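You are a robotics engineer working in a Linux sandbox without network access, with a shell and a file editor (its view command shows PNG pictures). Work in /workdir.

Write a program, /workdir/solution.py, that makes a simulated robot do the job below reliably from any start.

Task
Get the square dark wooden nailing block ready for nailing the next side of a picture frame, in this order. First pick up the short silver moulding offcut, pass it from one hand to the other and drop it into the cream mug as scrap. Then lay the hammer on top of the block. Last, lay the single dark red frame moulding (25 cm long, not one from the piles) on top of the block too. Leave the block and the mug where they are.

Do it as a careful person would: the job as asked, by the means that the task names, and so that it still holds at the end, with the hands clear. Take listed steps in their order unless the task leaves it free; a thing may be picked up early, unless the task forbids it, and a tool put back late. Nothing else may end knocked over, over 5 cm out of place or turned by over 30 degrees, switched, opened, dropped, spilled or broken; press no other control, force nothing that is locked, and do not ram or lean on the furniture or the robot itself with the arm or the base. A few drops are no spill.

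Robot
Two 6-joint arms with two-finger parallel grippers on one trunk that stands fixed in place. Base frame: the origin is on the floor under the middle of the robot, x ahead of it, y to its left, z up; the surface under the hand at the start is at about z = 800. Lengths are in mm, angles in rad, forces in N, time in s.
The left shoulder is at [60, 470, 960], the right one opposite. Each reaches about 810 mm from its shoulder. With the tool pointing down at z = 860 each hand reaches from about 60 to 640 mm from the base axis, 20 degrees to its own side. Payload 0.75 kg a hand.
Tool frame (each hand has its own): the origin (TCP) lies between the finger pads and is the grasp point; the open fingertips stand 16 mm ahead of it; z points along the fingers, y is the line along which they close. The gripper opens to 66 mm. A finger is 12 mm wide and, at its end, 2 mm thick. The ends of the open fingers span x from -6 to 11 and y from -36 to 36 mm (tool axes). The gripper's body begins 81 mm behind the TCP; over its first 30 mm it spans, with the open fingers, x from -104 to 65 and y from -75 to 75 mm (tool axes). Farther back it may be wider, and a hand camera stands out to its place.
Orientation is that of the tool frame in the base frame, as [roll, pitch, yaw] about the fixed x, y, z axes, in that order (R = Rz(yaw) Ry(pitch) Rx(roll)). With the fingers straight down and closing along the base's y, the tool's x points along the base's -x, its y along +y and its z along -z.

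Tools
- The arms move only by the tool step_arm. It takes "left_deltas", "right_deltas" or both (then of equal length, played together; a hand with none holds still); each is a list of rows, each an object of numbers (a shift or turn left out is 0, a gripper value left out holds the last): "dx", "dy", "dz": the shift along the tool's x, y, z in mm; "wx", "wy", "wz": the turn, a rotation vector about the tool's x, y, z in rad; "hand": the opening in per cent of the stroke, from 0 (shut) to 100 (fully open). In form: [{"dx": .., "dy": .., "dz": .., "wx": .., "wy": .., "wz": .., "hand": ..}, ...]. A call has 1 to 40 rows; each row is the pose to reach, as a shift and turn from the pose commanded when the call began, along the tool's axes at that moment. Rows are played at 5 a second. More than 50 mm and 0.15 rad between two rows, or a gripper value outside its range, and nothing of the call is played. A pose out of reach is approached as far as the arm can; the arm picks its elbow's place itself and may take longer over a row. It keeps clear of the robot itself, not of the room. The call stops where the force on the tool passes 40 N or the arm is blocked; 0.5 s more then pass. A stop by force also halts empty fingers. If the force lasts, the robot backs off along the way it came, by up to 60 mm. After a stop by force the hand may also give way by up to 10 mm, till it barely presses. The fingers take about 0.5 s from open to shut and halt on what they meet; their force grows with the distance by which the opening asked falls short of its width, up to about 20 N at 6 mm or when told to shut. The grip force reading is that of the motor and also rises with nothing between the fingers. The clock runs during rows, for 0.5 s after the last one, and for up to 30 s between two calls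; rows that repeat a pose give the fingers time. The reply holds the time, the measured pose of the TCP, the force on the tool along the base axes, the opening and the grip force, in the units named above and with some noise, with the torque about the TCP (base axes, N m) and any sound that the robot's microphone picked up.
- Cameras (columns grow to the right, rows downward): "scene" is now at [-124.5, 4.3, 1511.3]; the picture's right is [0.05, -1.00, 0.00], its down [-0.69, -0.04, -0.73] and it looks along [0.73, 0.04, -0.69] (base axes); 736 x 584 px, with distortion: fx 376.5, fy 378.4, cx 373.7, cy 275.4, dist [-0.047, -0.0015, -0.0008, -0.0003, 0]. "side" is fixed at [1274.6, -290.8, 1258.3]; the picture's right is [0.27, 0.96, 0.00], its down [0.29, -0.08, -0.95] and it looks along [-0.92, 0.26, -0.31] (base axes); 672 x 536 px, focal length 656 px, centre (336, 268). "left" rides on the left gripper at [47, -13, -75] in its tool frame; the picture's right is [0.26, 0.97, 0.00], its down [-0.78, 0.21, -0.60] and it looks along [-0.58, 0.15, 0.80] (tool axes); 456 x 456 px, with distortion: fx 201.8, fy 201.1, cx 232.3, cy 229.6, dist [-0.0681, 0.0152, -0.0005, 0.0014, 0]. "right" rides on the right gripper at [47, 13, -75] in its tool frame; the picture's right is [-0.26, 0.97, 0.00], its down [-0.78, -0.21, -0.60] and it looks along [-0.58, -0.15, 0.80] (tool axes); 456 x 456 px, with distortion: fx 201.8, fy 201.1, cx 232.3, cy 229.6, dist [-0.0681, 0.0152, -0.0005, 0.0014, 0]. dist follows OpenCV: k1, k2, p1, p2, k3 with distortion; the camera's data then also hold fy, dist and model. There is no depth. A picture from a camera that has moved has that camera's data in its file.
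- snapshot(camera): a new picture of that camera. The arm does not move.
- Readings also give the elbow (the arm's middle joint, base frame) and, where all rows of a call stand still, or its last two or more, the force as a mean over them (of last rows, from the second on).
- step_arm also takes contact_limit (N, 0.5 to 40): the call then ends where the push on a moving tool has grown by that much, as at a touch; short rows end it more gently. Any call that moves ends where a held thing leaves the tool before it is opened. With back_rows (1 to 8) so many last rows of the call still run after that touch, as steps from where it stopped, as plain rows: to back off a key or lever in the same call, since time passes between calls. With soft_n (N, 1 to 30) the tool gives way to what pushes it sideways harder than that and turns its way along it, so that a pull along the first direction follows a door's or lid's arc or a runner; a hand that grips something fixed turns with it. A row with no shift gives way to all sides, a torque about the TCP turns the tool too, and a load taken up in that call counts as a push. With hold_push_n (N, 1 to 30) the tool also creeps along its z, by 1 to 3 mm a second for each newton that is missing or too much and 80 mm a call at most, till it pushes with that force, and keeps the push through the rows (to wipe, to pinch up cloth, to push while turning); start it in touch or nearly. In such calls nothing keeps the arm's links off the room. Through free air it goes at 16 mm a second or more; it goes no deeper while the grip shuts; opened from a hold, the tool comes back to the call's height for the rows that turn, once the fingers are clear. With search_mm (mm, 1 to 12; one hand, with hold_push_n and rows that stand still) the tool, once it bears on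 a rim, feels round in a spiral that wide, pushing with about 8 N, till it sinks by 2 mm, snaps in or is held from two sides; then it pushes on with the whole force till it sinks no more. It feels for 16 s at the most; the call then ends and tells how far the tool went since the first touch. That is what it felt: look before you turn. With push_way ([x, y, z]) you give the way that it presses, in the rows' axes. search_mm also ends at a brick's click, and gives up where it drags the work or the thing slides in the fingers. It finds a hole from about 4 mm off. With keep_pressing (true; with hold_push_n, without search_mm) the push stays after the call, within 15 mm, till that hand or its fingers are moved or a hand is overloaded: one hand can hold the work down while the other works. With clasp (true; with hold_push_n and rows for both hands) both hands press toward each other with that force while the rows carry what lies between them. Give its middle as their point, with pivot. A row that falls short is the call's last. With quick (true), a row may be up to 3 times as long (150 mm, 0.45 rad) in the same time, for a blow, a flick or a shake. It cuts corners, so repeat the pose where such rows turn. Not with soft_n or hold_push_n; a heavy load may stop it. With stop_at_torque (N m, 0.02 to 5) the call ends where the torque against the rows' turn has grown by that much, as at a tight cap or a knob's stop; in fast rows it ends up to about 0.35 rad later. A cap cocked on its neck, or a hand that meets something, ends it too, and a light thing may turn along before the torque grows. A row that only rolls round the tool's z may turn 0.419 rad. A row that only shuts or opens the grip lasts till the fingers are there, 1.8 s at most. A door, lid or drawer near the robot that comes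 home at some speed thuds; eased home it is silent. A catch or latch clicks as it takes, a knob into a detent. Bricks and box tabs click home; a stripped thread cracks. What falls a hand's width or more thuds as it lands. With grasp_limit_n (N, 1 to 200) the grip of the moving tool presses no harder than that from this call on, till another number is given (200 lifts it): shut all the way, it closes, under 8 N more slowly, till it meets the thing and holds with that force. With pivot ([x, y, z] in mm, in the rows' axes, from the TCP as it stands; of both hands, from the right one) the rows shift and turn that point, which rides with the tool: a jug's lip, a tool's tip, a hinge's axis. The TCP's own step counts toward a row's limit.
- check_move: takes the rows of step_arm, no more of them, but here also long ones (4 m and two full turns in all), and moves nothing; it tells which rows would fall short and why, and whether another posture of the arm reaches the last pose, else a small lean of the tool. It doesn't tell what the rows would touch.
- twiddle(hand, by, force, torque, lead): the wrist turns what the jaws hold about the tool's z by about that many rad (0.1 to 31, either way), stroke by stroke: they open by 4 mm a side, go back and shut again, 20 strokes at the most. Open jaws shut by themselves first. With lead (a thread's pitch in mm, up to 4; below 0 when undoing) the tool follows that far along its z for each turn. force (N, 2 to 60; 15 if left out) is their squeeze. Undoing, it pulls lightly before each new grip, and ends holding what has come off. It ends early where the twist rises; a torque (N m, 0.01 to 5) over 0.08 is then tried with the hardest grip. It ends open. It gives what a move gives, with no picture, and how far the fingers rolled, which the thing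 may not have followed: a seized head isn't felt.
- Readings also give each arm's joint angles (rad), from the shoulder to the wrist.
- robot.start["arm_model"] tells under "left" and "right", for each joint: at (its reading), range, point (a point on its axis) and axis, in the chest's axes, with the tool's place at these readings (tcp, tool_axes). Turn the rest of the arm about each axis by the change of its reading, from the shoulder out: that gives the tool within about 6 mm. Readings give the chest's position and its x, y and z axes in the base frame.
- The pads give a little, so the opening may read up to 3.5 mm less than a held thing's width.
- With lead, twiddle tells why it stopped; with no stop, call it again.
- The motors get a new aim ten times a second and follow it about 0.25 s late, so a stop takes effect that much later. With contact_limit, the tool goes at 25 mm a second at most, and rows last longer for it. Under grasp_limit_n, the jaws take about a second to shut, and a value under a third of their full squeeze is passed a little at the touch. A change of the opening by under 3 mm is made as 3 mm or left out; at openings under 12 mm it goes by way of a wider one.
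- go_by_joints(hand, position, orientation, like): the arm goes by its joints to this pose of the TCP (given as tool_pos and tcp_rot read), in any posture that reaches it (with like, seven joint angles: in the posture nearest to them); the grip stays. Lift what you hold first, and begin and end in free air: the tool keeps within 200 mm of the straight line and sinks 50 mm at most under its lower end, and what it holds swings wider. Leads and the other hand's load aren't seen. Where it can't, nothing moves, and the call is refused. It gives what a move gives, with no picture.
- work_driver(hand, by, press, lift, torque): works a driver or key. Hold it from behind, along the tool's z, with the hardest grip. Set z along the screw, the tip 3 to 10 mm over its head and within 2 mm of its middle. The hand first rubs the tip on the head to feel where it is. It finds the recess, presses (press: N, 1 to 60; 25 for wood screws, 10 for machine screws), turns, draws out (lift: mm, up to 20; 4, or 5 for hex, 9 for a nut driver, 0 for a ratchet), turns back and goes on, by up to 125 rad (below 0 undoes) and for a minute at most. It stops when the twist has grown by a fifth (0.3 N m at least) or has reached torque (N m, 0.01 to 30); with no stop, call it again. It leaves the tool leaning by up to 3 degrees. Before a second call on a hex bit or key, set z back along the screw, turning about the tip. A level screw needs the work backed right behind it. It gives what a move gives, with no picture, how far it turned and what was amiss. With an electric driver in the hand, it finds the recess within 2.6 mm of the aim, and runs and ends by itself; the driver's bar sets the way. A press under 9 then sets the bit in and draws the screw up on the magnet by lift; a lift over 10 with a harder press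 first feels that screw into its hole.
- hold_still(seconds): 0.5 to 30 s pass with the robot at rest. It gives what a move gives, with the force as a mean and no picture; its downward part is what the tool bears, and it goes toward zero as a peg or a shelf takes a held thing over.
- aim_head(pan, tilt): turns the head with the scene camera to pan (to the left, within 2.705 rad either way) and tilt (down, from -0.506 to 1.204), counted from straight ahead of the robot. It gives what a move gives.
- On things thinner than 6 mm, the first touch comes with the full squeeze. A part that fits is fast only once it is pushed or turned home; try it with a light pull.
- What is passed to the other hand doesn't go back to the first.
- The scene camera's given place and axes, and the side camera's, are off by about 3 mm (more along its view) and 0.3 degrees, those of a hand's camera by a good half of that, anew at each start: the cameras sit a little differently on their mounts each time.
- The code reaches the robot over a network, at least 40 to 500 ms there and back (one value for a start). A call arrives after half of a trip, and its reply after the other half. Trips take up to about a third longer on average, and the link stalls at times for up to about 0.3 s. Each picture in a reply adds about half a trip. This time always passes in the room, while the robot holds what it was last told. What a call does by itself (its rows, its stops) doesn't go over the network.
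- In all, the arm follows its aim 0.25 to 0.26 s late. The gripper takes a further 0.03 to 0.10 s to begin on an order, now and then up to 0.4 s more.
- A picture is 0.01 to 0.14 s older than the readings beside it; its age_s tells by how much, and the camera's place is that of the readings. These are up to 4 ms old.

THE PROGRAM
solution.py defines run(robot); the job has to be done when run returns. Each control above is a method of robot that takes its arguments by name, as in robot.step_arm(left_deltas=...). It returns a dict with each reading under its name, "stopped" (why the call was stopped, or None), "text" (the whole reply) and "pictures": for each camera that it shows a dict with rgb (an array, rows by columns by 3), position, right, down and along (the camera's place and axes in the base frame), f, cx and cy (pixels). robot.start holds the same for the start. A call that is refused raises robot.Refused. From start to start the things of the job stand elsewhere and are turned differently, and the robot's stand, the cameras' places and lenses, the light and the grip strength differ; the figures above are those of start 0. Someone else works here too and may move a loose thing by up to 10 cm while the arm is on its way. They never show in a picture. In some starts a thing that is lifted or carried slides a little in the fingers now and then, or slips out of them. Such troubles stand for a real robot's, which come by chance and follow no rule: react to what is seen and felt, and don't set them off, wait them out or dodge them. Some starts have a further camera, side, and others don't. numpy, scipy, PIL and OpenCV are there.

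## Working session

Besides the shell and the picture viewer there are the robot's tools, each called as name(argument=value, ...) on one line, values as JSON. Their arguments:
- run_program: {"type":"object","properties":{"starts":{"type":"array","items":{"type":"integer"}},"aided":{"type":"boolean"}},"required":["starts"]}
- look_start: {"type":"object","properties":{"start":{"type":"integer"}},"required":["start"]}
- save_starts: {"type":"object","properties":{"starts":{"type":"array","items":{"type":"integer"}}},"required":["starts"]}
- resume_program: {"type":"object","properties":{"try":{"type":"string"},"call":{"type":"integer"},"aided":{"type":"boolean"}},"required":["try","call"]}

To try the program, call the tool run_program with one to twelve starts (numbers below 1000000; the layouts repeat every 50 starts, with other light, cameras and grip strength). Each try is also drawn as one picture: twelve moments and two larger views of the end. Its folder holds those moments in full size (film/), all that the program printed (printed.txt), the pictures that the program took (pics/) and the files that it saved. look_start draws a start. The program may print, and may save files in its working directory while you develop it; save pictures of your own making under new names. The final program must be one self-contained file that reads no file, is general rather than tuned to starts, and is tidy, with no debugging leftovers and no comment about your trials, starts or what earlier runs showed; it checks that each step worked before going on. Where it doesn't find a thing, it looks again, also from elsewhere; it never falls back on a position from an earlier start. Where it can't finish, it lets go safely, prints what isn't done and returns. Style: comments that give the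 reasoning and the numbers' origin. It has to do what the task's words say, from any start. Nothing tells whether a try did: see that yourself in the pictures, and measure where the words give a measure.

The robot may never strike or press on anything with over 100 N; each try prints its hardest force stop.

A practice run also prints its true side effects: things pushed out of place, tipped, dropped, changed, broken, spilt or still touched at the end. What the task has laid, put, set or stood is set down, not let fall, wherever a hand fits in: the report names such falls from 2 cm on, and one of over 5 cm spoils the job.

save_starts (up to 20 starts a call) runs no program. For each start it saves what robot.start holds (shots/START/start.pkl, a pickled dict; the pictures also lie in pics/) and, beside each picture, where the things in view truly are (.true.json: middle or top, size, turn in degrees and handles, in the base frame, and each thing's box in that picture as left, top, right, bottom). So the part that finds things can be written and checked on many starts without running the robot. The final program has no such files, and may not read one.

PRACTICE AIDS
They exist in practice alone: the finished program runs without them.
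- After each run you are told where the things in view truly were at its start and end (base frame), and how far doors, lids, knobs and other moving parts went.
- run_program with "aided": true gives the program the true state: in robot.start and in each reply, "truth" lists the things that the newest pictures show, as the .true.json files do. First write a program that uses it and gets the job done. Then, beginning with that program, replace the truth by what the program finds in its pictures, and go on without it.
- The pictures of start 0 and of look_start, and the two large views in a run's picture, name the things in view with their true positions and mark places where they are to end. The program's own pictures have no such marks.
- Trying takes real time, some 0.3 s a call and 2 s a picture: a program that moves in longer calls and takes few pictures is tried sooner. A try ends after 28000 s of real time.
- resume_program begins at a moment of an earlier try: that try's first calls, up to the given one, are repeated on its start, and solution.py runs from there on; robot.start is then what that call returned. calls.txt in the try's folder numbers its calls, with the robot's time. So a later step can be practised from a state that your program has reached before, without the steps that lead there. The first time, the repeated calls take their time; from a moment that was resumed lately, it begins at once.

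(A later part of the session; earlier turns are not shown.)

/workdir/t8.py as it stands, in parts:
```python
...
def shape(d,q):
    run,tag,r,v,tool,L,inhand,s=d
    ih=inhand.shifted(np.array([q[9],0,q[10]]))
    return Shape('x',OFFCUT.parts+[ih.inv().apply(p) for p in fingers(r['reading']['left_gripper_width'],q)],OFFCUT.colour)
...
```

run_program(starts=[102,103,105,107,109,111,112,114,116,118,120,121])

```text
start 102: the program ran to its end; ended at 200 s after 124 calls; force stops 0; side effects: none; picture: runs/025_start102/film.png
truly, at the start (base frame, mm): silver moulding offcut middle [385.0, 401.0, 809.0], turned -63.0 degrees; mug middle [423.0, -420.0, 847.0], turned -28.0 degrees; hammer middle [628.0, -242.0, 810.0], turned -18.0 degrees; nailing block top [522.0, 50.0, 830.0], turned -91.0 degrees; twenty-five centimetre red frame moulding middle [531.0, 279.0, 809.0], turned -12.0 degrees; nailing block middle [530.0, 50.0, 818.0], turned -90.0 degrees; drill speed switch middle [423.0, -537.0, 826.0], slid to 0.0 (shut 0.0, open 10.0); drill clutch ring middle [487.0, -568.0, 825.0], turned to -0.0 degrees (shut 0.0, open 288.0); cordless drill middle [423.0, -610.0, 825.0], turned -3.0 degrees
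truly, at the end (base frame, mm): silver moulding offcut middle [413.0, -404.0, 838.0], turned 54.0 degrees; mug middle [423.0, -420.0, 847.0], turned -28.0 degrees; hammer middle [527.0, 31.0, 844.0], turned 18.0 degrees; nailing block top [522.0, 50.0, 830.0], turned -91.0 degrees; twenty-five centimetre red frame moulding middle [484.0, 97.0, 839.0], turned 14.0 degrees; drill speed switch middle [423.0, -537.0, 826.0], slid to 0.0 (shut 0.0, open 10.0); cordless drill middle [423.0, -610.0, 825.0], turned -3.0 degrees; charcoal picture frame middle [294.0, -624.0, 827.0], turned -92.0 degrees; drill trigger middle [448.0, -607.0, 825.0], slid to -0.0 (shut 0.0, open 8.0); black picture frame middle [292.0, -622.0, 809.0], turned -90.0 degrees; drill clutch ring middle [487.0, -568.0, 825.0], turned to -0.0 degrees (shut 0.0, open 288.0); drill chuck middle [520.0, -570.0, 824.0], turned to -0.0 degrees (shut 0.0, open 360.0); rear battery catch middle [386.0, -699.0, 826.0], turned to -0.0 degrees (shut 0.0, open 10.0); drill battery middle [414.0, -699.0, 825.0], turned -3.0 degrees; black spacer strip middle [566.0, -670.0, 803.0], turned -161.0 degrees; black spacer strip middle [582.0, -655.0, 803.0], turned -161.0 degrees
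truly, parts that move: drill speed switch slides from 0 (shut) to 10 (open) mm: 0 at the start, 0 to 0 on the way, 0 at the end; drill clutch ring turns from 0 (shut) to 288 (open) degrees: -0 at the start, -0 to -0 on the way, -0 at the end; drill trigger slides from 0 (shut) to 8 (open) mm: -0 at the start, -0 to -0 on the way, -0 at the end; drill chuck turns from 0 (shut) to 360 (open) degrees: -0 at the start, -0 to -0 on the way, -0 at the end; rear battery catch turns from 0 (shut) to 10 (open) degrees: -0 at the start, -0 to -0 on the way, -0 at the end; blue mini drawer slides from 0 (shut) to 88 (open) mm: -0 at the start, -0 to -0 on the way, -0 at the end; red mini drawer slides from 0 (shut) to 88 (open) mm: 0 at the start, 0 to 0 on the way, 0 at the end; front clamp screw turns from 0 (shut) to 1440 (open) degrees: 0 at the start, 0 to 0 on the way, 0 at the end
Done.

start 103: the program ran to its end; ended at 243 s after 149 calls; force stops 0; side effects: none; picture: runs/025_start103/film.png
truly, at the start (base frame, mm): silver moulding offcut middle [390.0, 416.0, 809.0], turned 159.0 degrees; mug middle [352.0, -217.0, 847.0], turned -159.0 degrees; hammer middle [653.0, -238.0, 810.0], turned -78.0 degrees; nailing block top [522.0, 50.0, 830.0], turned -91.0 degrees; twenty-five centimetre red frame moulding middle [397.0, 239.0, 809.0], turned 13.0 degrees; nailing block middle [530.0, 50.0, 818.0], turned -90.0 degrees
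truly, at the end (base frame, mm): silver moulding offcut middle [366.0, -220.0, 838.0], turned 70.0 degrees; mug middle [352.0, -217.0, 847.0], turned -159.0 degrees; hammer middle [522.0, 37.0, 840.0], turned 16.0 degrees; nailing block top [522.0, 53.0, 830.0], turned -91.0 degrees; twenty-five centimetre red frame moulding middle [481.0, 112.0, 839.0], turned 12.0 degrees; drill speed switch middle [423.0, -537.0, 826.0], slid to 0.0 (shut 0.0, open 10.0); cordless drill middle [423.0, -610.0, 825.0], turned -3.0 degrees; charcoal picture frame middle [294.0, -624.0, 827.0], turned -92.0 degrees; drill trigger middle [448.0, -608.0, 825.0], slid to -0.0 (shut 0.0, open 8.0); black picture frame middle [292.0, -622.0, 809.0], turned -90.0 degrees; drill clutch ring middle [487.0, -568.0, 825.0], turned to -0.0 degrees (shut 0.0, open 288.0); drill chuck middle [520.0, -570.0, 824.0], turned to -0.0 degrees (shut 0.0, open 360.0); rear battery catch middle [385.0, -699.0, 826.0], turned to -0.0 degrees (shut 0.0, open 10.0); drill battery middle [414.0, -699.0, 825.0], turned -3.0 degrees; black spacer strip middle [566.0, -671.0, 803.0], turned -161.0 degrees; black spacer strip middle [581.0, -655.0, 803.0], turned -161.0 degrees
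truly, parts that move: drill speed switch slides from 0 (shut) to 10 (open) mm: 0 at the start, 0 to 0 on the way, 0 at the end; drill trigger slides from 0 (shut) to 8 (open) mm: -0 at the start, -0 to -0 on the way, -0 at the end; drill clutch ring turns from 0 (shut) to 288 (open) degrees: -0 at the start, -0 to -0 on the way, -0 at the end; drill chuck turns from 0 (shut) to 360 (open) degrees: -0 at the start, -0 to -0 on the way, -0 at the end; rear battery catch turns from 0 (shut) to 10 (open) degrees: -0 at the start, -0 to -0 on the way, -0 at the end; blue mini drawer slides from 0 (shut) to 88 (open) mm: -0 at the start, -0 to -0 on the way, -0 at the end; red mini drawer slides from 0 (shut) to 88 (open) mm: 0 at the start, 0 to 0 on the way, 0 at the end; front clamp screw turns from 0 (shut) to 1440 (open) degrees: 0 at the start, 0 to 0 on the way, 0 at the end
Done.

start 105: the program ran to its end; ended at 199 s after 119 calls; force stops 0; side effects: none; picture: runs/025_start105/film.png
truly, at the start (base frame, mm): silver moulding offcut middle [345.0, 208.0, 809.0], turned 137.0 degrees; mug middle [342.0, -281.0, 847.0], turned -81.0 degrees; hammer middle [638.0, -229.0, 810.0], turned 20.0 degrees; nailing block top [572.0, 50.0, 830.0], turned -91.0 degrees; twenty-five centimetre red frame moulding middle [480.0, 333.0, 809.0], turned -115.0 degrees; nailing block middle [580.0, 50.0, 818.0], turned -90.0 degrees
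truly, at the end (base frame, mm): silver moulding offcut middle [333.0, -255.0, 838.0], turned -47.0 degrees; mug middle [342.0, -281.0, 847.0], turned -81.0 degrees; hammer middle [571.0, 14.0, 840.0], turned 14.0 degrees; nailing block top [572.0, 50.0, 830.0], turned -91.0 degrees; twenty-five centimetre red frame moulding middle [537.0, 78.0, 839.0], turned -177.0 degrees; charcoal picture frame middle [344.0, -624.0, 827.0], turned -92.0 degrees; drill speed switch middle [473.0, -537.0, 826.0], slid to 0.0 (shut 0.0, open 10.0); black picture frame middle [342.0, -622.0, 809.0], turned -90.0 degrees; cordless drill middle [473.0, -610.0, 825.0], turned -3.0 degrees; drill trigger middle [498.0, -608.0, 825.0], slid to -0.0 (shut 0.0, open 8.0); drill clutch ring middle [537.0, -568.0, 825.0], turned to -0.0 degrees (shut 0.0, open 288.0); rear battery catch middle [435.0, -699.0, 826.0], turned to -0.0 degrees (shut 0.0, open 10.0); drill chuck middle [570.0, -570.0, 824.0], turned to -0.0 degrees (shut 0.0, open 360.0); drill battery middle [464.0, -699.0, 825.0], turned -3.0 degrees; black spacer strip middle [616.0, -671.0, 803.0], turned -161.0 degrees; front clamp screw middle [558.0, 760.0, 823.0], turned to 0.0 degrees (shut 0.0, open 1440.0)
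truly, parts that move: drill speed switch slides from 0 (shut) to 10 (open) mm: 0 at the start, 0 to 0 on the way, 0 at the end; drill trigger slides from 0 (shut) to 8 (open) mm: -0 at the start, -0 to -0 on the way, -0 at the end; drill clutch ring turns from 0 (shut) to 288 (open) degrees: -0 at the start, -0 to -0 on the way, -0 at the end; rear battery catch turns from 0 (shut) to 10 (open) degrees: -0 at the start, -0 to -0 on the way, -0 at the end; drill chuck turns from 0 (shut) to 360 (open) degrees: -0 at the start, -0 to -0 on the way, -0 at the end; front clamp screw turns from 0 (shut) to 1440 (open) degrees: 0 at the start, 0 to 0 on the way, 0 at the end; blue mini drawer slides from 0 (shut) to 88 (open) mm: -0 at the start, -0 to -0 on the way, -0 at the end; green mini drawer slides from 0 (shut) to 88 (open) mm: -0 at the start, -0 to -0 on the way, -0 at the end
Done.

start 107: the program ran to its end; ended at 263 s after 144 calls; force stops 0; side effects: none; picture: runs/025_start107/film.png
truly, at the start (base frame, mm): silver moulding offcut middle [262.0, 330.0, 809.0], turned 77.0 degrees; mug middle [343.0, -222.0, 847.0], turned -6.0 degrees; hammer middle [541.0, -216.0, 810.0], turned -104.0 degrees; nailing block top [522.0, 100.0, 830.0], turned -91.0 degrees; twenty-five centimetre red frame moulding middle [504.0, 377.0, 809.0], turned 82.0 degrees; nailing block middle [530.0, 100.0, 818.0], turned -90.0 degrees
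truly, at the end (base frame, mm): silver moulding offcut middle [322.0, -230.0, 837.0], turned 77.0 degrees; mug middle [343.0, -222.0, 847.0], turned -6.0 degrees; hammer middle [529.0, 85.0, 844.0], turned 17.0 degrees; nailing block top [522.0, 99.0, 830.0], turned -91.0 degrees; twenty-five centimetre red frame moulding middle [493.0, 157.0, 839.0], turned -169.0 degrees; drill speed switch middle [423.0, -487.0, 826.0], slid to 0.0 (shut 0.0, open 10.0); charcoal picture frame middle [294.0, -574.0, 827.0], turned -92.0 degrees; cordless drill middle [423.0, -560.0, 825.0], turned -3.0 degrees; black picture frame middle [292.0, -572.0, 809.0], turned -90.0 degrees; drill trigger middle [448.0, -558.0, 825.0], slid to -0.0 (shut 0.0, open 8.0); drill clutch ring middle [487.0, -518.0, 825.0], turned to -0.0 degrees (shut 0.0, open 288.0); rear battery catch middle [385.0, -649.0, 826.0], turned to -0.0 degrees (shut 0.0, open 10.0); drill battery middle [414.0, -649.0, 825.0], turned -3.0 degrees; drill chuck middle [520.0, -520.0, 824.0], turned to -0.0 degrees (shut 0.0, open 360.0); bronze water bottle middle [555.0, -742.0, 919.0], turned -90.0 degrees; black spacer strip middle [566.0, -621.0, 803.0], turned -161.0 degrees
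truly, parts that move: drill speed switch slides from 0 (shut) to 10 (open) mm: 0 at the start, 0 to 0 on the way, 0 at the end; drill trigger slides from 0 (shut) to 8 (open) mm: -0 at the start, -0 to -0 on the way, -0 at the end; drill clutch ring turns from 0 (shut) to 288 (open) degrees: -0 at the start, -0 to -0 on the way, -0 at the end; rear battery catch turns from 0 (shut) to 10 (open) degrees: -0 at the start, -0 to -0 on the way, -0 at the end; drill chuck turns from 0 (shut) to 360 (open) degrees: -0 at the start, -0 to -0 on the way, -0 at the end; red mini drawer slides from 0 (shut) to 88 (open) mm: 0 at the start, 0 to 0 on the way, 0 at the end; blue mini drawer slides from 0 (shut) to 88 (open) mm: -0 at the start, -0 to -0 on the way, -0 at the end; green mini drawer slides from 0 (shut) to 88 (open) mm: -0 at the start, -0 to -0 on the way, -0 at the end
Setback: the hammer is not where it was seen.
Done.

start 109: the program ran to its end; ended at 227 s after 128 calls; force stops 0; side effects: none; picture: runs/025_start109/film.png
truly, at the start (base frame, mm): silver moulding offcut middle [348.0, 269.0, 809.0], turned -46.0 degrees; mug middle [296.0, -190.0, 847.0], turned 46.0 degrees; hammer middle [702.0, -223.0, 810.0], turned -22.0 degrees; nailing block top [522.0, 50.0, 830.0], turned -91.0 degrees; twenty-five centimetre red frame moulding middle [575.0, 292.0, 809.0], turned 24.0 degrees; nailing block middle [530.0, 50.0, 818.0], turned -90.0 degrees
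truly, at the end (base frame, mm): silver moulding offcut middle [290.0, -195.0, 838.0], turned 60.0 degrees; mug middle [296.0, -190.0, 847.0], turned 46.0 degrees; hammer middle [531.0, 34.0, 844.0], turned 16.0 degrees; nailing block top [522.0, 50.0, 830.0], turned -91.0 degrees; twenty-five centimetre red frame moulding middle [479.0, 95.0, 839.0], turned 12.0 degrees; drill speed switch middle [423.0, -537.0, 826.0], slid to 0.0 (shut 0.0, open 10.0); cordless drill middle [423.0, -610.0, 825.0], turned -3.0 degrees; charcoal picture frame middle [294.0, -624.0, 827.0], turned -92.0 degrees; drill trigger middle [448.0, -607.0, 825.0], slid to -0.0 (shut 0.0, open 8.0); black picture frame middle [292.0, -622.0, 809.0], turned -90.0 degrees; drill clutch ring middle [487.0, -568.0, 825.0], turned to -0.0 degrees (shut 0.0, open 288.0); drill chuck middle [520.0, -570.0, 824.0], turned to -0.0 degrees (shut 0.0, open 360.0); rear battery catch middle [386.0, -699.0, 826.0], turned to -0.0 degrees (shut 0.0, open 10.0); drill battery middle [414.0, -699.0, 825.0], turned -3.0 degrees; black spacer strip middle [566.0, -670.0, 803.0], turned -161.0 degrees; black spacer strip middle [582.0, -655.0, 803.0], turned -161.0 degrees
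truly, parts that move: drill speed switch slides from 0 (shut) to 10 (open) mm: 0 at the start, 0 to 0 on the way, 0 at the end; drill trigger slides from 0 (shut) to 8 (open) mm: -0 at the start, -0 to -0 on the way, -0 at the end; drill clutch ring turns from 0 (shut) to 288 (open) degrees: -0 at the start, -0 to -0 on the way, -0 at the end; drill chuck turns from 0 (shut) to 360 (open) degrees: -0 at the start, -0 to -0 on the way, -0 at the end; rear battery catch turns from 0 (shut) to 10 (open) degrees: -0 at the start, -0 to -0 on the way, -0 at the end; front clamp screw turns from 0 (shut) to 1440 (open) degrees: 0 at the start, 0 to 0 on the way, 0 at the end; red mini drawer slides from 0 (shut) to 88 (open) mm: 0 at the start, 0 to 0 on the way, 0 at the end; blue mini drawer slides from 0 (shut) to 88 (open) mm: -0 at the start, -0 to -0 on the way, -0 at the end
Done.

start 111: the program ran to its end; ended at 247 s after 123 calls; force stops 0; side effects: none; picture: runs/025_start111/film.png
truly, at the start (base frame, mm): silver moulding offcut middle [292.0, 354.0, 809.0], turned 27.0 degrees; mug middle [303.0, -405.0, 847.0], turned 136.0 degrees; hammer middle [581.0, -275.0, 810.0], turned -31.0 degrees; nailing block top [522.0, 0.0, 830.0], turned -91.0 degrees; twenty-five centimetre red frame moulding middle [553.0, 292.0, 809.0], turned 141.0 degrees; nailing block middle [530.0, 0.0, 818.0], turned -90.0 degrees; drill speed switch middle [423.0, -587.0, 826.0], slid to 0.0 (shut 0.0, open 10.0)
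truly, at the end (base frame, mm): silver moulding offcut middle [320.0, -427.0, 838.0], turned -70.0 degrees; mug middle [303.0, -405.0, 847.0], turned 136.0 degrees; hammer middle [534.0, -8.0, 844.0], turned 16.0 degrees; nailing block top [522.0, 0.0, 830.0], turned -91.0 degrees; twenty-five centimetre red frame moulding middle [485.0, 79.0, 839.0], turned -174.0 degrees; drill speed switch middle [423.0, -587.0, 826.0], slid to 0.0 (shut 0.0, open 10.0); cordless drill middle [423.0, -660.0, 825.0], turned -3.0 degrees; charcoal picture frame middle [294.0, -674.0, 827.0], turned -92.0 degrees; drill clutch ring middle [487.0, -618.0, 825.0], turned to -0.0 degrees (shut 0.0, open 288.0); drill trigger middle [448.0, -657.0, 825.0], slid to -0.0 (shut 0.0, open 8.0); black picture frame middle [292.0, -672.0, 809.0], turned -90.0 degrees; drill chuck middle [520.0, -620.0, 824.0], turned to -0.0 degrees (shut 0.0, open 360.0); rear battery catch middle [386.0, -749.0, 826.0], turned to -0.0 degrees (shut 0.0, open 10.0); drill battery middle [414.0, -749.0, 825.0], turned -3.0 degrees; front clamp screw middle [508.0, 710.0, 823.0], turned to 0.0 degrees (shut 0.0, open 1440.0); front clamp jaw middle [560.0, 710.0, 821.0], slid to 0.0 (shut 0.0, open 12.0)
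truly, parts that move: drill speed switch slides from 0 (shut) to 10 (open) mm: 0 at the start, 0 to 0 on the way, 0 at the end; drill clutch ring turns from 0 (shut) to 288 (open) degrees: -0 at the start, -0 to -0 on the way, -0 at the end; drill trigger slides from 0 (shut) to 8 (open) mm: -0 at the start, -0 to -0 on the way, -0 at the end; drill chuck turns from 0 (shut) to 360 (open) degrees: -0 at the start, -0 to -0 on the way, -0 at the end; rear battery catch turns from 0 (shut) to 10 (open) degrees: -0 at the start, -0 to -0 on the way, -0 at the end; front clamp screw turns from 0 (shut) to 1440 (open) degrees: 0 at the start, 0 to 0 on the way, 0 at the end; front clamp jaw slides from 0 (shut) to 12 (open) mm: 0 at the start, 0 to 0 on the way, 0 at the end; red mini drawer slides from 0 (shut) to 88 (open) mm: 0 at the start, 0 to 0 on the way, 0 at the end
Done.

start 112: the program ran to its end; ended at 228 s after 125 calls; force stops 0; side effects: none; picture: runs/025_start112/film.png
truly, at the start (base frame, mm): silver moulding offcut middle [327.0, 353.0, 809.0], turned 60.0 degrees; mug middle [359.0, -271.0, 847.0], turned 18.0 degrees; hammer middle [596.0, -302.0, 810.0], turned -131.0 degrees; nailing block top [572.0, 50.0, 830.0], turned -91.0 degrees; twenty-five centimetre red frame moulding middle [565.0, 328.0, 809.0], turned 35.0 degrees; nailing block middle [580.0, 50.0, 818.0], turned -90.0 degrees
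truly, at the end (base frame, mm): silver moulding offcut middle [347.0, -285.0, 838.0], turned -57.0 degrees; mug middle [359.0, -271.0, 847.0], turned 18.0 degrees; hammer middle [521.0, -28.0, 840.0], turned -160.0 degrees; nailing block top [572.0, 50.0, 830.0], turned -91.0 degrees; twenty-five centimetre red frame moulding middle [543.0, 87.0, 839.0], turned 3.0 degrees; charcoal picture frame middle [344.0, -624.0, 827.0], turned -92.0 degrees; drill speed switch middle [473.0, -537.0, 826.0], slid to 0.0 (shut 0.0, open 10.0); black picture frame middle [342.0, -622.0, 809.0], turned -90.0 degrees; cordless drill middle [473.0, -610.0, 825.0], turned -3.0 degrees; drill trigger middle [498.0, -608.0, 825.0], slid to -0.0 (shut 0.0, open 8.0); drill clutch ring middle [537.0, -568.0, 825.0], turned to -0.0 degrees (shut 0.0, open 288.0); rear battery catch middle [435.0, -699.0, 826.0], turned to -0.0 degrees (shut 0.0, open 10.0); drill chuck middle [570.0, -570.0, 824.0], turned to -0.0 degrees (shut 0.0, open 360.0); drill battery middle [464.0, -699.0, 825.0], turned -3.0 degrees; black spacer strip middle [616.0, -671.0, 803.0], turned -161.0 degrees
truly, parts that move: drill speed switch slides from 0 (shut) to 10 (open) mm: 0 at the start, 0 to 0 on the way, 0 at the end; drill trigger slides from 0 (shut) to 8 (open) mm: -0 at the start, -0 to -0 on the way, -0 at the end; drill clutch ring turns from 0 (shut) to 288 (open) degrees: -0 at the start, -0 to -0 on the way, -0 at the end; rear battery catch turns from 0 (shut) to 10 (open) degrees: -0 at the start, -0 to -0 on the way, -0 at the end; drill chuck turns from 0 (shut) to 360 (open) degrees: -0 at the start, -0 to -0 on the way, -0 at the end; front clamp screw turns from 0 (shut) to 1440 (open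) degrees: 0 at the start, 0 to 0 on the way, 0 at the end; blue mini drawer slides from 0 (shut) to 88 (open) mm: -0 at the start, -0 to -0 on the way, -0 at the end; red mini drawer slides from 0 (shut) to 88 (open) mm: 0 at the start, 0 to 0 on the way, 0 at the end
Done.

start 114: the program ran to its end; ended at 257 s after 129 calls; force stops 1, the hardest at 40 N; side effects: none; picture: runs/025_start114/film.png
truly, at the start (base frame, mm): silver moulding offcut middle [303.0, 388.0, 809.0], turned -150.0 degrees; mug middle [330.0, -239.0, 847.0], turned -57.0 degrees; hammer middle [539.0, -224.0, 810.0], turned -135.0 degrees; nailing block top [522.0, 50.0, 830.0], turned -91.0 degrees; twenty-five centimetre red frame moulding middle [454.0, 312.0, 809.0], turned 101.0 degrees; nailing block middle [530.0, 50.0, 818.0], turned -90.0 degrees
truly, at the end (base frame, mm): silver moulding offcut middle [318.0, -214.0, 838.0], turned -71.0 degrees; mug middle [330.0, -239.0, 847.0], turned -57.0 degrees; hammer middle [508.0, -23.0, 840.0], turned -168.0 degrees; nailing block top [523.0, 48.0, 830.0], turned -91.0 degrees; twenty-five centimetre red frame moulding middle [490.0, 96.0, 839.0], turned -167.0 degrees; drill speed switch middle [423.0, -537.0, 826.0], slid to 0.0 (shut 0.0, open 10.0); cordless drill middle [423.0, -610.0, 825.0], turned -3.0 degrees; charcoal picture frame middle [294.0, -624.0, 827.0], turned -92.0 degrees; drill trigger middle [448.0, -607.0, 825.0], slid to -0.0 (shut 0.0, open 8.0); black picture frame middle [292.0, -622.0, 809.0], turned -90.0 degrees; drill clutch ring middle [487.0, -568.0, 825.0], turned to -0.0 degrees (shut 0.0, open 288.0); drill chuck middle [520.0, -570.0, 824.0], turned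 to -0.0 degrees (shut 0.0, open 360.0); rear battery catch middle [386.0, -699.0, 826.0], turned to -0.0 degrees (shut 0.0, open 10.0); drill battery middle [414.0, -699.0, 825.0], turned -3.0 degrees; black spacer strip middle [566.0, -670.0, 803.0], turned -161.0 degrees; black spacer strip middle [582.0, -655.0, 803.0], turned -161.0 degrees
truly, parts that move: drill speed switch slides from 0 (shut) to 10 (open) mm: 0 at the start, 0 to 0 on the way, 0 at the end; drill trigger slides from 0 (shut) to 8 (open) mm: -0 at the start, -0 to -0 on the way, -0 at the end; drill clutch ring turns from 0 (shut) to 288 (open) degrees: -0 at the start, -0 to -0 on the way, -0 at the end; drill chuck turns from 0 (shut) to 360 (open) degrees: -0 at the start, -0 to -0 on the way, -0 at the end; rear battery catch turns from 0 (shut) to 10 (open) degrees: -0 at the start, -0 to -0 on the way, -0 at the end; front clamp screw turns from 0 (shut) to 1440 (open) degrees: 0 at the start, 0 to 0 on the way, 0 at the end; red mini drawer slides from 0 (shut) to 88 (open) mm: 0 at the start, 0 to 0 on the way, 0 at the end; blue mini drawer slides from 0 (shut) to 88 (open) mm: -0 at the start, -0 to -0 on the way, -0 at the end
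Done.

start 116: the program ran to its end; ended at 203 s after 119 calls; force stops 0; side effects: none; picture: runs/025_start116/film.png
truly, at the start (base frame, mm): silver moulding offcut middle [269.0, 320.0, 809.0], turned -124.0 degrees; mug middle [323.0, -171.0, 847.0], turned -180.0 degrees; hammer middle [535.0, -257.0, 810.0], turned -66.0 degrees; nailing block top [522.0, 50.0, 830.0], turned -91.0 degrees; twenty-five centimetre red frame moulding middle [547.0, 369.0, 809.0], turned 158.0 degrees; nailing block middle [530.0, 50.0, 818.0], turned -90.0 degrees
truly, at the end (base frame, mm): silver moulding offcut middle [344.0, -161.0, 837.0], turned 68.0 degrees; mug middle [323.0, -171.0, 847.0], turned -179.0 degrees; hammer middle [504.0, -9.0, 840.0], turned -164.0 degrees; nailing block top [522.0, 50.0, 830.0], turned -91.0 degrees; twenty-five centimetre red frame moulding middle [493.0, 87.0, 839.0], turned -164.0 degrees; drill speed switch middle [423.0, -537.0, 826.0], slid to 0.0 (shut 0.0, open 10.0); cordless drill middle [423.0, -610.0, 825.0], turned -3.0 degrees; charcoal picture frame middle [294.0, -624.0, 827.0], turned -92.0 degrees; drill trigger middle [448.0, -607.0, 825.0], slid to -0.0 (shut 0.0, open 8.0); black picture frame middle [292.0, -622.0, 809.0], turned -90.0 degrees; drill clutch ring middle [487.0, -568.0, 825.0], turned to -0.0 degrees (shut 0.0, open 288.0); drill chuck middle [520.0, -570.0, 824.0], turned to -0.0 degrees (shut 0.0, open 360.0); rear battery catch middle [386.0, -699.0, 826.0], turned to -0.0 degrees (shut 0.0, open 10.0); drill battery middle [414.0, -699.0, 825.0], turned -3.0 degrees; black spacer strip middle [566.0, -670.0, 803.0], turned -161.0 degrees; black spacer strip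 middle [582.0, -655.0, 803.0], turned -161.0 degrees
truly, parts that move: drill speed switch slides from 0 (shut) to 10 (open) mm: 0 at the start, 0 to 0 on the way, 0 at the end; drill trigger slides from 0 (shut) to 8 (open) mm: -0 at the start, -0 to -0 on the way, -0 at the end; drill clutch ring turns from 0 (shut) to 288 (open) degrees: -0 at the start, -0 to -0 on the way, -0 at the end; drill chuck turns from 0 (shut) to 360 (open) degrees: -0 at the start, -0 to -0 on the way, -0 at the end; rear battery catch turns from 0 (shut) to 10 (open) degrees: -0 at the start, -0 to -0 on the way, -0 at the end; front clamp screw turns from 0 (shut) to 1440 (open) degrees: 0 at the start, 0 to 0 on the way, 0 at the end; red mini drawer slides from 0 (shut) to 88 (open) mm: 0 at the start, 0 to 0 on the way, 0 at the end; blue mini drawer slides from 0 (shut) to 88 (open) mm: -0 at the start, -0 to -0 on the way, -0 at the end
Done.

start 118: the program ran to its end; ended at 251 s after 129 calls; force stops 0; side effects: none; picture: runs/025_start118/film.png
truly, at the start (base frame, mm): silver moulding offcut middle [416.0, 396.0, 809.0], turned 97.0 degrees; mug middle [405.0, -285.0, 847.0], turned 37.0 degrees; hammer middle [608.0, -330.0, 810.0], turned -123.0 degrees; nailing block top [572.0, 50.0, 830.0], turned -91.0 degrees; twenty-five centimetre red frame moulding middle [571.0, 324.0, 809.0], turned -141.0 degrees; nailing block middle [580.0, 50.0, 818.0], turned -90.0 degrees
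truly, at the end (base frame, mm): silver moulding offcut middle [384.0, -289.0, 837.0], turned -50.0 degrees; mug middle [405.0, -285.0, 847.0], turned 37.0 degrees; hammer middle [514.0, -17.0, 840.0], turned -158.0 degrees; nailing block top [574.0, 47.0, 830.0], turned -91.0 degrees; twenty-five centimetre red frame moulding middle [552.0, 100.0, 839.0], turned -169.0 degrees; charcoal picture frame middle [344.0, -624.0, 827.0], turned -92.0 degrees; drill speed switch middle [473.0, -537.0, 826.0], slid to 0.0 (shut 0.0, open 10.0); black picture frame middle [342.0, -622.0, 809.0], turned -90.0 degrees; cordless drill middle [473.0, -610.0, 825.0], turned -3.0 degrees; drill trigger middle [498.0, -608.0, 825.0], slid to -0.0 (shut 0.0, open 8.0); drill clutch ring middle [537.0, -568.0, 825.0], turned to -0.0 degrees (shut 0.0, open 288.0); rear battery catch middle [435.0, -699.0, 826.0], turned to -0.0 degrees (shut 0.0, open 10.0); drill chuck middle [570.0, -570.0, 824.0], turned to -0.0 degrees (shut 0.0, open 360.0); drill battery middle [464.0, -699.0, 825.0], turned -3.0 degrees; black spacer strip middle [616.0, -671.0, 803.0], turned -161.0 degrees; black spacer strip middle [611.0, -683.0, 803.0], turned -161.0 degrees
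truly, parts that move: drill speed switch slides from 0 (shut) to 10 (open) mm: 0 at the start, 0 to 0 on the way, 0 at the end; drill trigger slides from 0 (shut) to 8 (open) mm: -0 at the start, -0 to -0 on the way, -0 at the end; drill clutch ring turns from 0 (shut) to 288 (open) degrees: -0 at the start, -0 to -0 on the way, -0 at the end; rear battery catch turns from 0 (shut) to 10 (open) degrees: -0 at the start, -0 to -0 on the way, -0 at the end; drill chuck turns from 0 (shut) to 360 (open) degrees: -0 at the start, -0 to -0 on the way, -0 at the end; front clamp screw turns from 0 (shut) to 1440 (open) degrees: 0 at the start, 0 to 0 on the way, 0 at the end; blue mini drawer slides from 0 (shut) to 88 (open) mm: -0 at the start, -0 to -0 on the way, -0 at the end; red mini drawer slides from 0 (shut) to 88 (open) mm: 0 at the start, 0 to 0 on the way, 0 at the end
Done.

start 120: the program ran to its end; ended at 216 s after 136 calls; force stops 0; side effects: none; picture: runs/025_start120/film.png
truly, at the start (base frame, mm): silver moulding offcut middle [352.0, 413.0, 809.0], turned 113.0 degrees; mug middle [317.0, -359.0, 847.0], turned -129.0 degrees; hammer middle [548.0, -264.0, 810.0], turned -134.0 degrees; nailing block top [522.0, 0.0, 830.0], turned -91.0 degrees; twenty-five centimetre red frame moulding middle [560.0, 225.0, 809.0], turned -5.0 degrees; nailing block middle [530.0, 0.0, 818.0], turned -90.0 degrees; drill speed switch middle [423.0, -587.0, 826.0], slid to 0.0 (shut 0.0, open 10.0)
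truly, at the end (base frame, mm): silver moulding offcut middle [322.0, -353.0, 838.0], turned 51.0 degrees; mug middle [317.0, -359.0, 847.0], turned -128.0 degrees; hammer middle [502.0, -49.0, 840.0], turned -178.0 degrees; nailing block top [521.0, -2.0, 830.0], turned -91.0 degrees; twenty-five centimetre red frame moulding middle [482.0, 40.0, 839.0], turned 4.0 degrees; drill speed switch middle [423.0, -587.0, 826.0], slid to 0.0 (shut 0.0, open 10.0); cordless drill middle [423.0, -660.0, 825.0], turned -3.0 degrees; charcoal picture frame middle [294.0, -674.0, 827.0], turned -92.0 degrees; drill clutch ring middle [487.0, -618.0, 825.0], turned to -0.0 degrees (shut 0.0, open 288.0); drill trigger middle [448.0, -657.0, 825.0], slid to -0.0 (shut 0.0, open 8.0); black picture frame middle [292.0, -672.0, 809.0], turned -90.0 degrees; drill chuck middle [520.0, -620.0, 824.0], turned to -0.0 degrees (shut 0.0, open 360.0); rear battery catch middle [386.0, -749.0, 826.0], turned to -0.0 degrees (shut 0.0, open 10.0); drill battery middle [414.0, -749.0, 825.0], turned -3.0 degrees; front clamp screw middle [508.0, 710.0, 823.0], turned to 0.0 degrees (shut 0.0, open 1440.0); front clamp jaw middle [560.0, 710.0, 821.0], slid to 0.0 (shut 0.0, open 12.0)
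truly, parts that move: drill speed switch slides from 0 (shut) to 10 (open) mm: 0 at the start, 0 to 0 on the way, 0 at the end; drill clutch ring turns from 0 (shut) to 288 (open) degrees: -0 at the start, -0 to -0 on the way, -0 at the end; drill trigger slides from 0 (shut) to 8 (open) mm: -0 at the start, -0 to -0 on the way, -0 at the end; drill chuck turns from 0 (shut) to 360 (open) degrees: -0 at the start, -0 to -0 on the way, -0 at the end; rear battery catch turns from 0 (shut) to 10 (open) degrees: -0 at the start, -0 to -0 on the way, -0 at the end; front clamp screw turns from 0 (shut) to 1440 (open) degrees: 0 at the start, 0 to 0 on the way, 0 at the end; front clamp jaw slides from 0 (shut) to 12 (open) mm: 0 at the start, 0 to 0 on the way, 0 at the end; blue mini drawer slides from 0 (shut) to 88 (open) mm: -0 at the start, -0 to -0 on the way, -0 at the end
Setback: the silver offcut has been moved.
Done.

start 121: the program ran to its end; ended at 330 s after 184 calls; force stops 0; side effects: none; picture: runs/025_start121/film.png
truly, at the start (base frame, mm): silver moulding offcut middle [331.0, 424.0, 809.0], turned -67.0 degrees; mug middle [314.0, -189.0, 847.0], turned 133.0 degrees; hammer middle [539.0, -287.0, 810.0], turned -74.0 degrees; nailing block top [522.0, 50.0, 830.0], turned -91.0 degrees; twenty-five centimetre red frame moulding middle [428.0, 207.0, 809.0], turned 9.0 degrees; nailing block middle [530.0, 50.0, 818.0], turned -90.0 degrees
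truly, at the end (base frame, mm): silver moulding offcut middle [330.0, -212.0, 838.0], turned -71.0 degrees; mug middle [314.0, -189.0, 847.0], turned 133.0 degrees; hammer middle [524.0, 23.0, 840.0], turned 18.0 degrees; nailing block top [524.0, 49.0, 830.0], turned -91.0 degrees; twenty-five centimetre red frame moulding middle [489.0, 94.0, 839.0], turned 5.0 degrees; drill speed switch middle [423.0, -537.0, 826.0], slid to 0.0 (shut 0.0, open 10.0); cordless drill middle [423.0, -610.0, 825.0], turned -3.0 degrees; charcoal picture frame middle [294.0, -624.0, 827.0], turned -92.0 degrees; drill trigger middle [448.0, -607.0, 825.0], slid to -0.0 (shut 0.0, open 8.0); black picture frame middle [292.0, -622.0, 809.0], turned -90.0 degrees; drill clutch ring middle [487.0, -568.0, 825.0], turned to -0.0 degrees (shut 0.0, open 288.0); drill chuck middle [520.0, -570.0, 824.0], turned to -0.0 degrees (shut 0.0, open 360.0); rear battery catch middle [386.0, -699.0, 826.0], turned to -0.0 degrees (shut 0.0, open 10.0); drill battery middle [414.0, -699.0, 825.0], turned -3.0 degrees; black spacer strip middle [566.0, -670.0, 803.0], turned -161.0 degrees; black spacer strip middle [582.0, -655.0, 803.0], turned -161.0 degrees
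truly, parts that move: drill speed switch slides from 0 (shut) to 10 (open) mm: 0 at the start, 0 to 0 on the way, 0 at the end; drill trigger slides from 0 (shut) to 8 (open) mm: -0 at the start, -0 to -0 on the way, -0 at the end; drill clutch ring turns from 0 (shut) to 288 (open) degrees: -0 at the start, -0 to -0 on the way, -0 at the end; drill chuck turns from 0 (shut) to 360 (open) degrees: -0 at the start, -0 to -0 on the way, -0 at the end; rear battery catch turns from 0 (shut) to 10 (open) degrees: -0 at the start, -0 to -0 on the way, -0 at the end; front clamp screw turns from 0 (shut) to 1440 (open) degrees: 0 at the start, 0 to 0 on the way, 0 at the end; front clamp jaw slides from 0 (shut) to 12 (open) mm: 0 at the start, 0 to 0 on the way, 0 at the end; red mini drawer slides from 0 (shut) to 88 (open) mm: 0 at the start, 0 to 0 on the way, 0 at the end
Setback: the silver offcut slipped in the left hand.
Setback: the silver offcut has been moved.
Setback: the hammer slipped in the right hand.
Setback: the hammer slipped in the right hand.
Done.
```

```bash
cd /workdir && md5sum solution.py && ls runs/025_start112 runs/025_start112/film && cat runs/025_start121/printed.txt
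```

```text
10eaed63fb9a028bdcd2883a4d1ec9ff  solution.py
runs/025_start112:
calls.txt
film
film.png
pics
printed.txt
solution.py

runs/025_start112/film:
00_0s.png
01_19s.png
02_36s.png
03_58s.png
04_75s.png
05_98s.png
06_110s.png
07_129s.png
08_150s.png
09_174s.png
10_203s.png
11_228s.png
Setback: the silver offcut slipped in the left hand.
Setback: the silver offcut has been moved.
Setback: the hammer slipped in the right hand.
Setback: the hammer slipped in the right hand.
Done.
```

View /workdir/runs/025_start112/film.png

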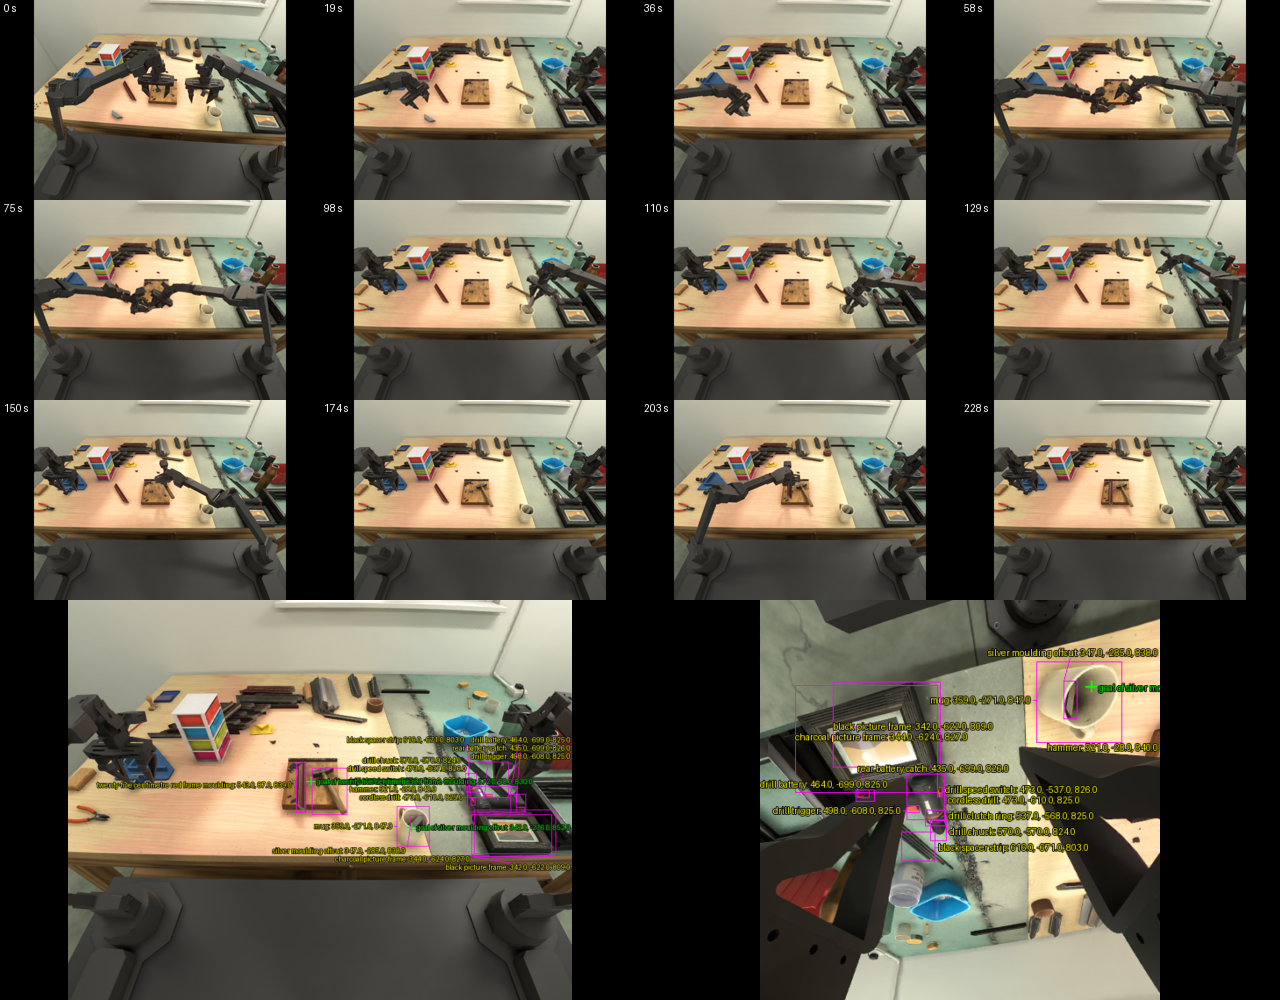

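```bash
cd /workdir && cat > ends.py <<'E'
import sys,glob,cv2,numpy as np
tiles=[]
for d in sorted(glob.glob('runs/'+sys.argv[1])):
    f=sorted(glob.glob(d+'/film/*.png'))[-1]; im=cv2.imread(f)
    h,w=im.shape[:2]
    c=im[int(h*.33):int(h*.66),int(w*.36):int(w*.84)]
    c=cv2.resize(c,(530,290),interpolation=cv2.INTER_CUBIC)
    cv2.putText(c,d.split('start')[-1],(4,18),0,0.6,(0,0,255),2); tiles.append(c)
while len(tiles)%3: tiles.append(np.zeros_like(tiles[0]))
cv2.imwrite('v/ends.png',np.vstack([np.hstack(tiles[i:i+3]) for i in range(0,len(tiles),3)]))
E
python ends.py '025*'
```

```text
(no output)
```

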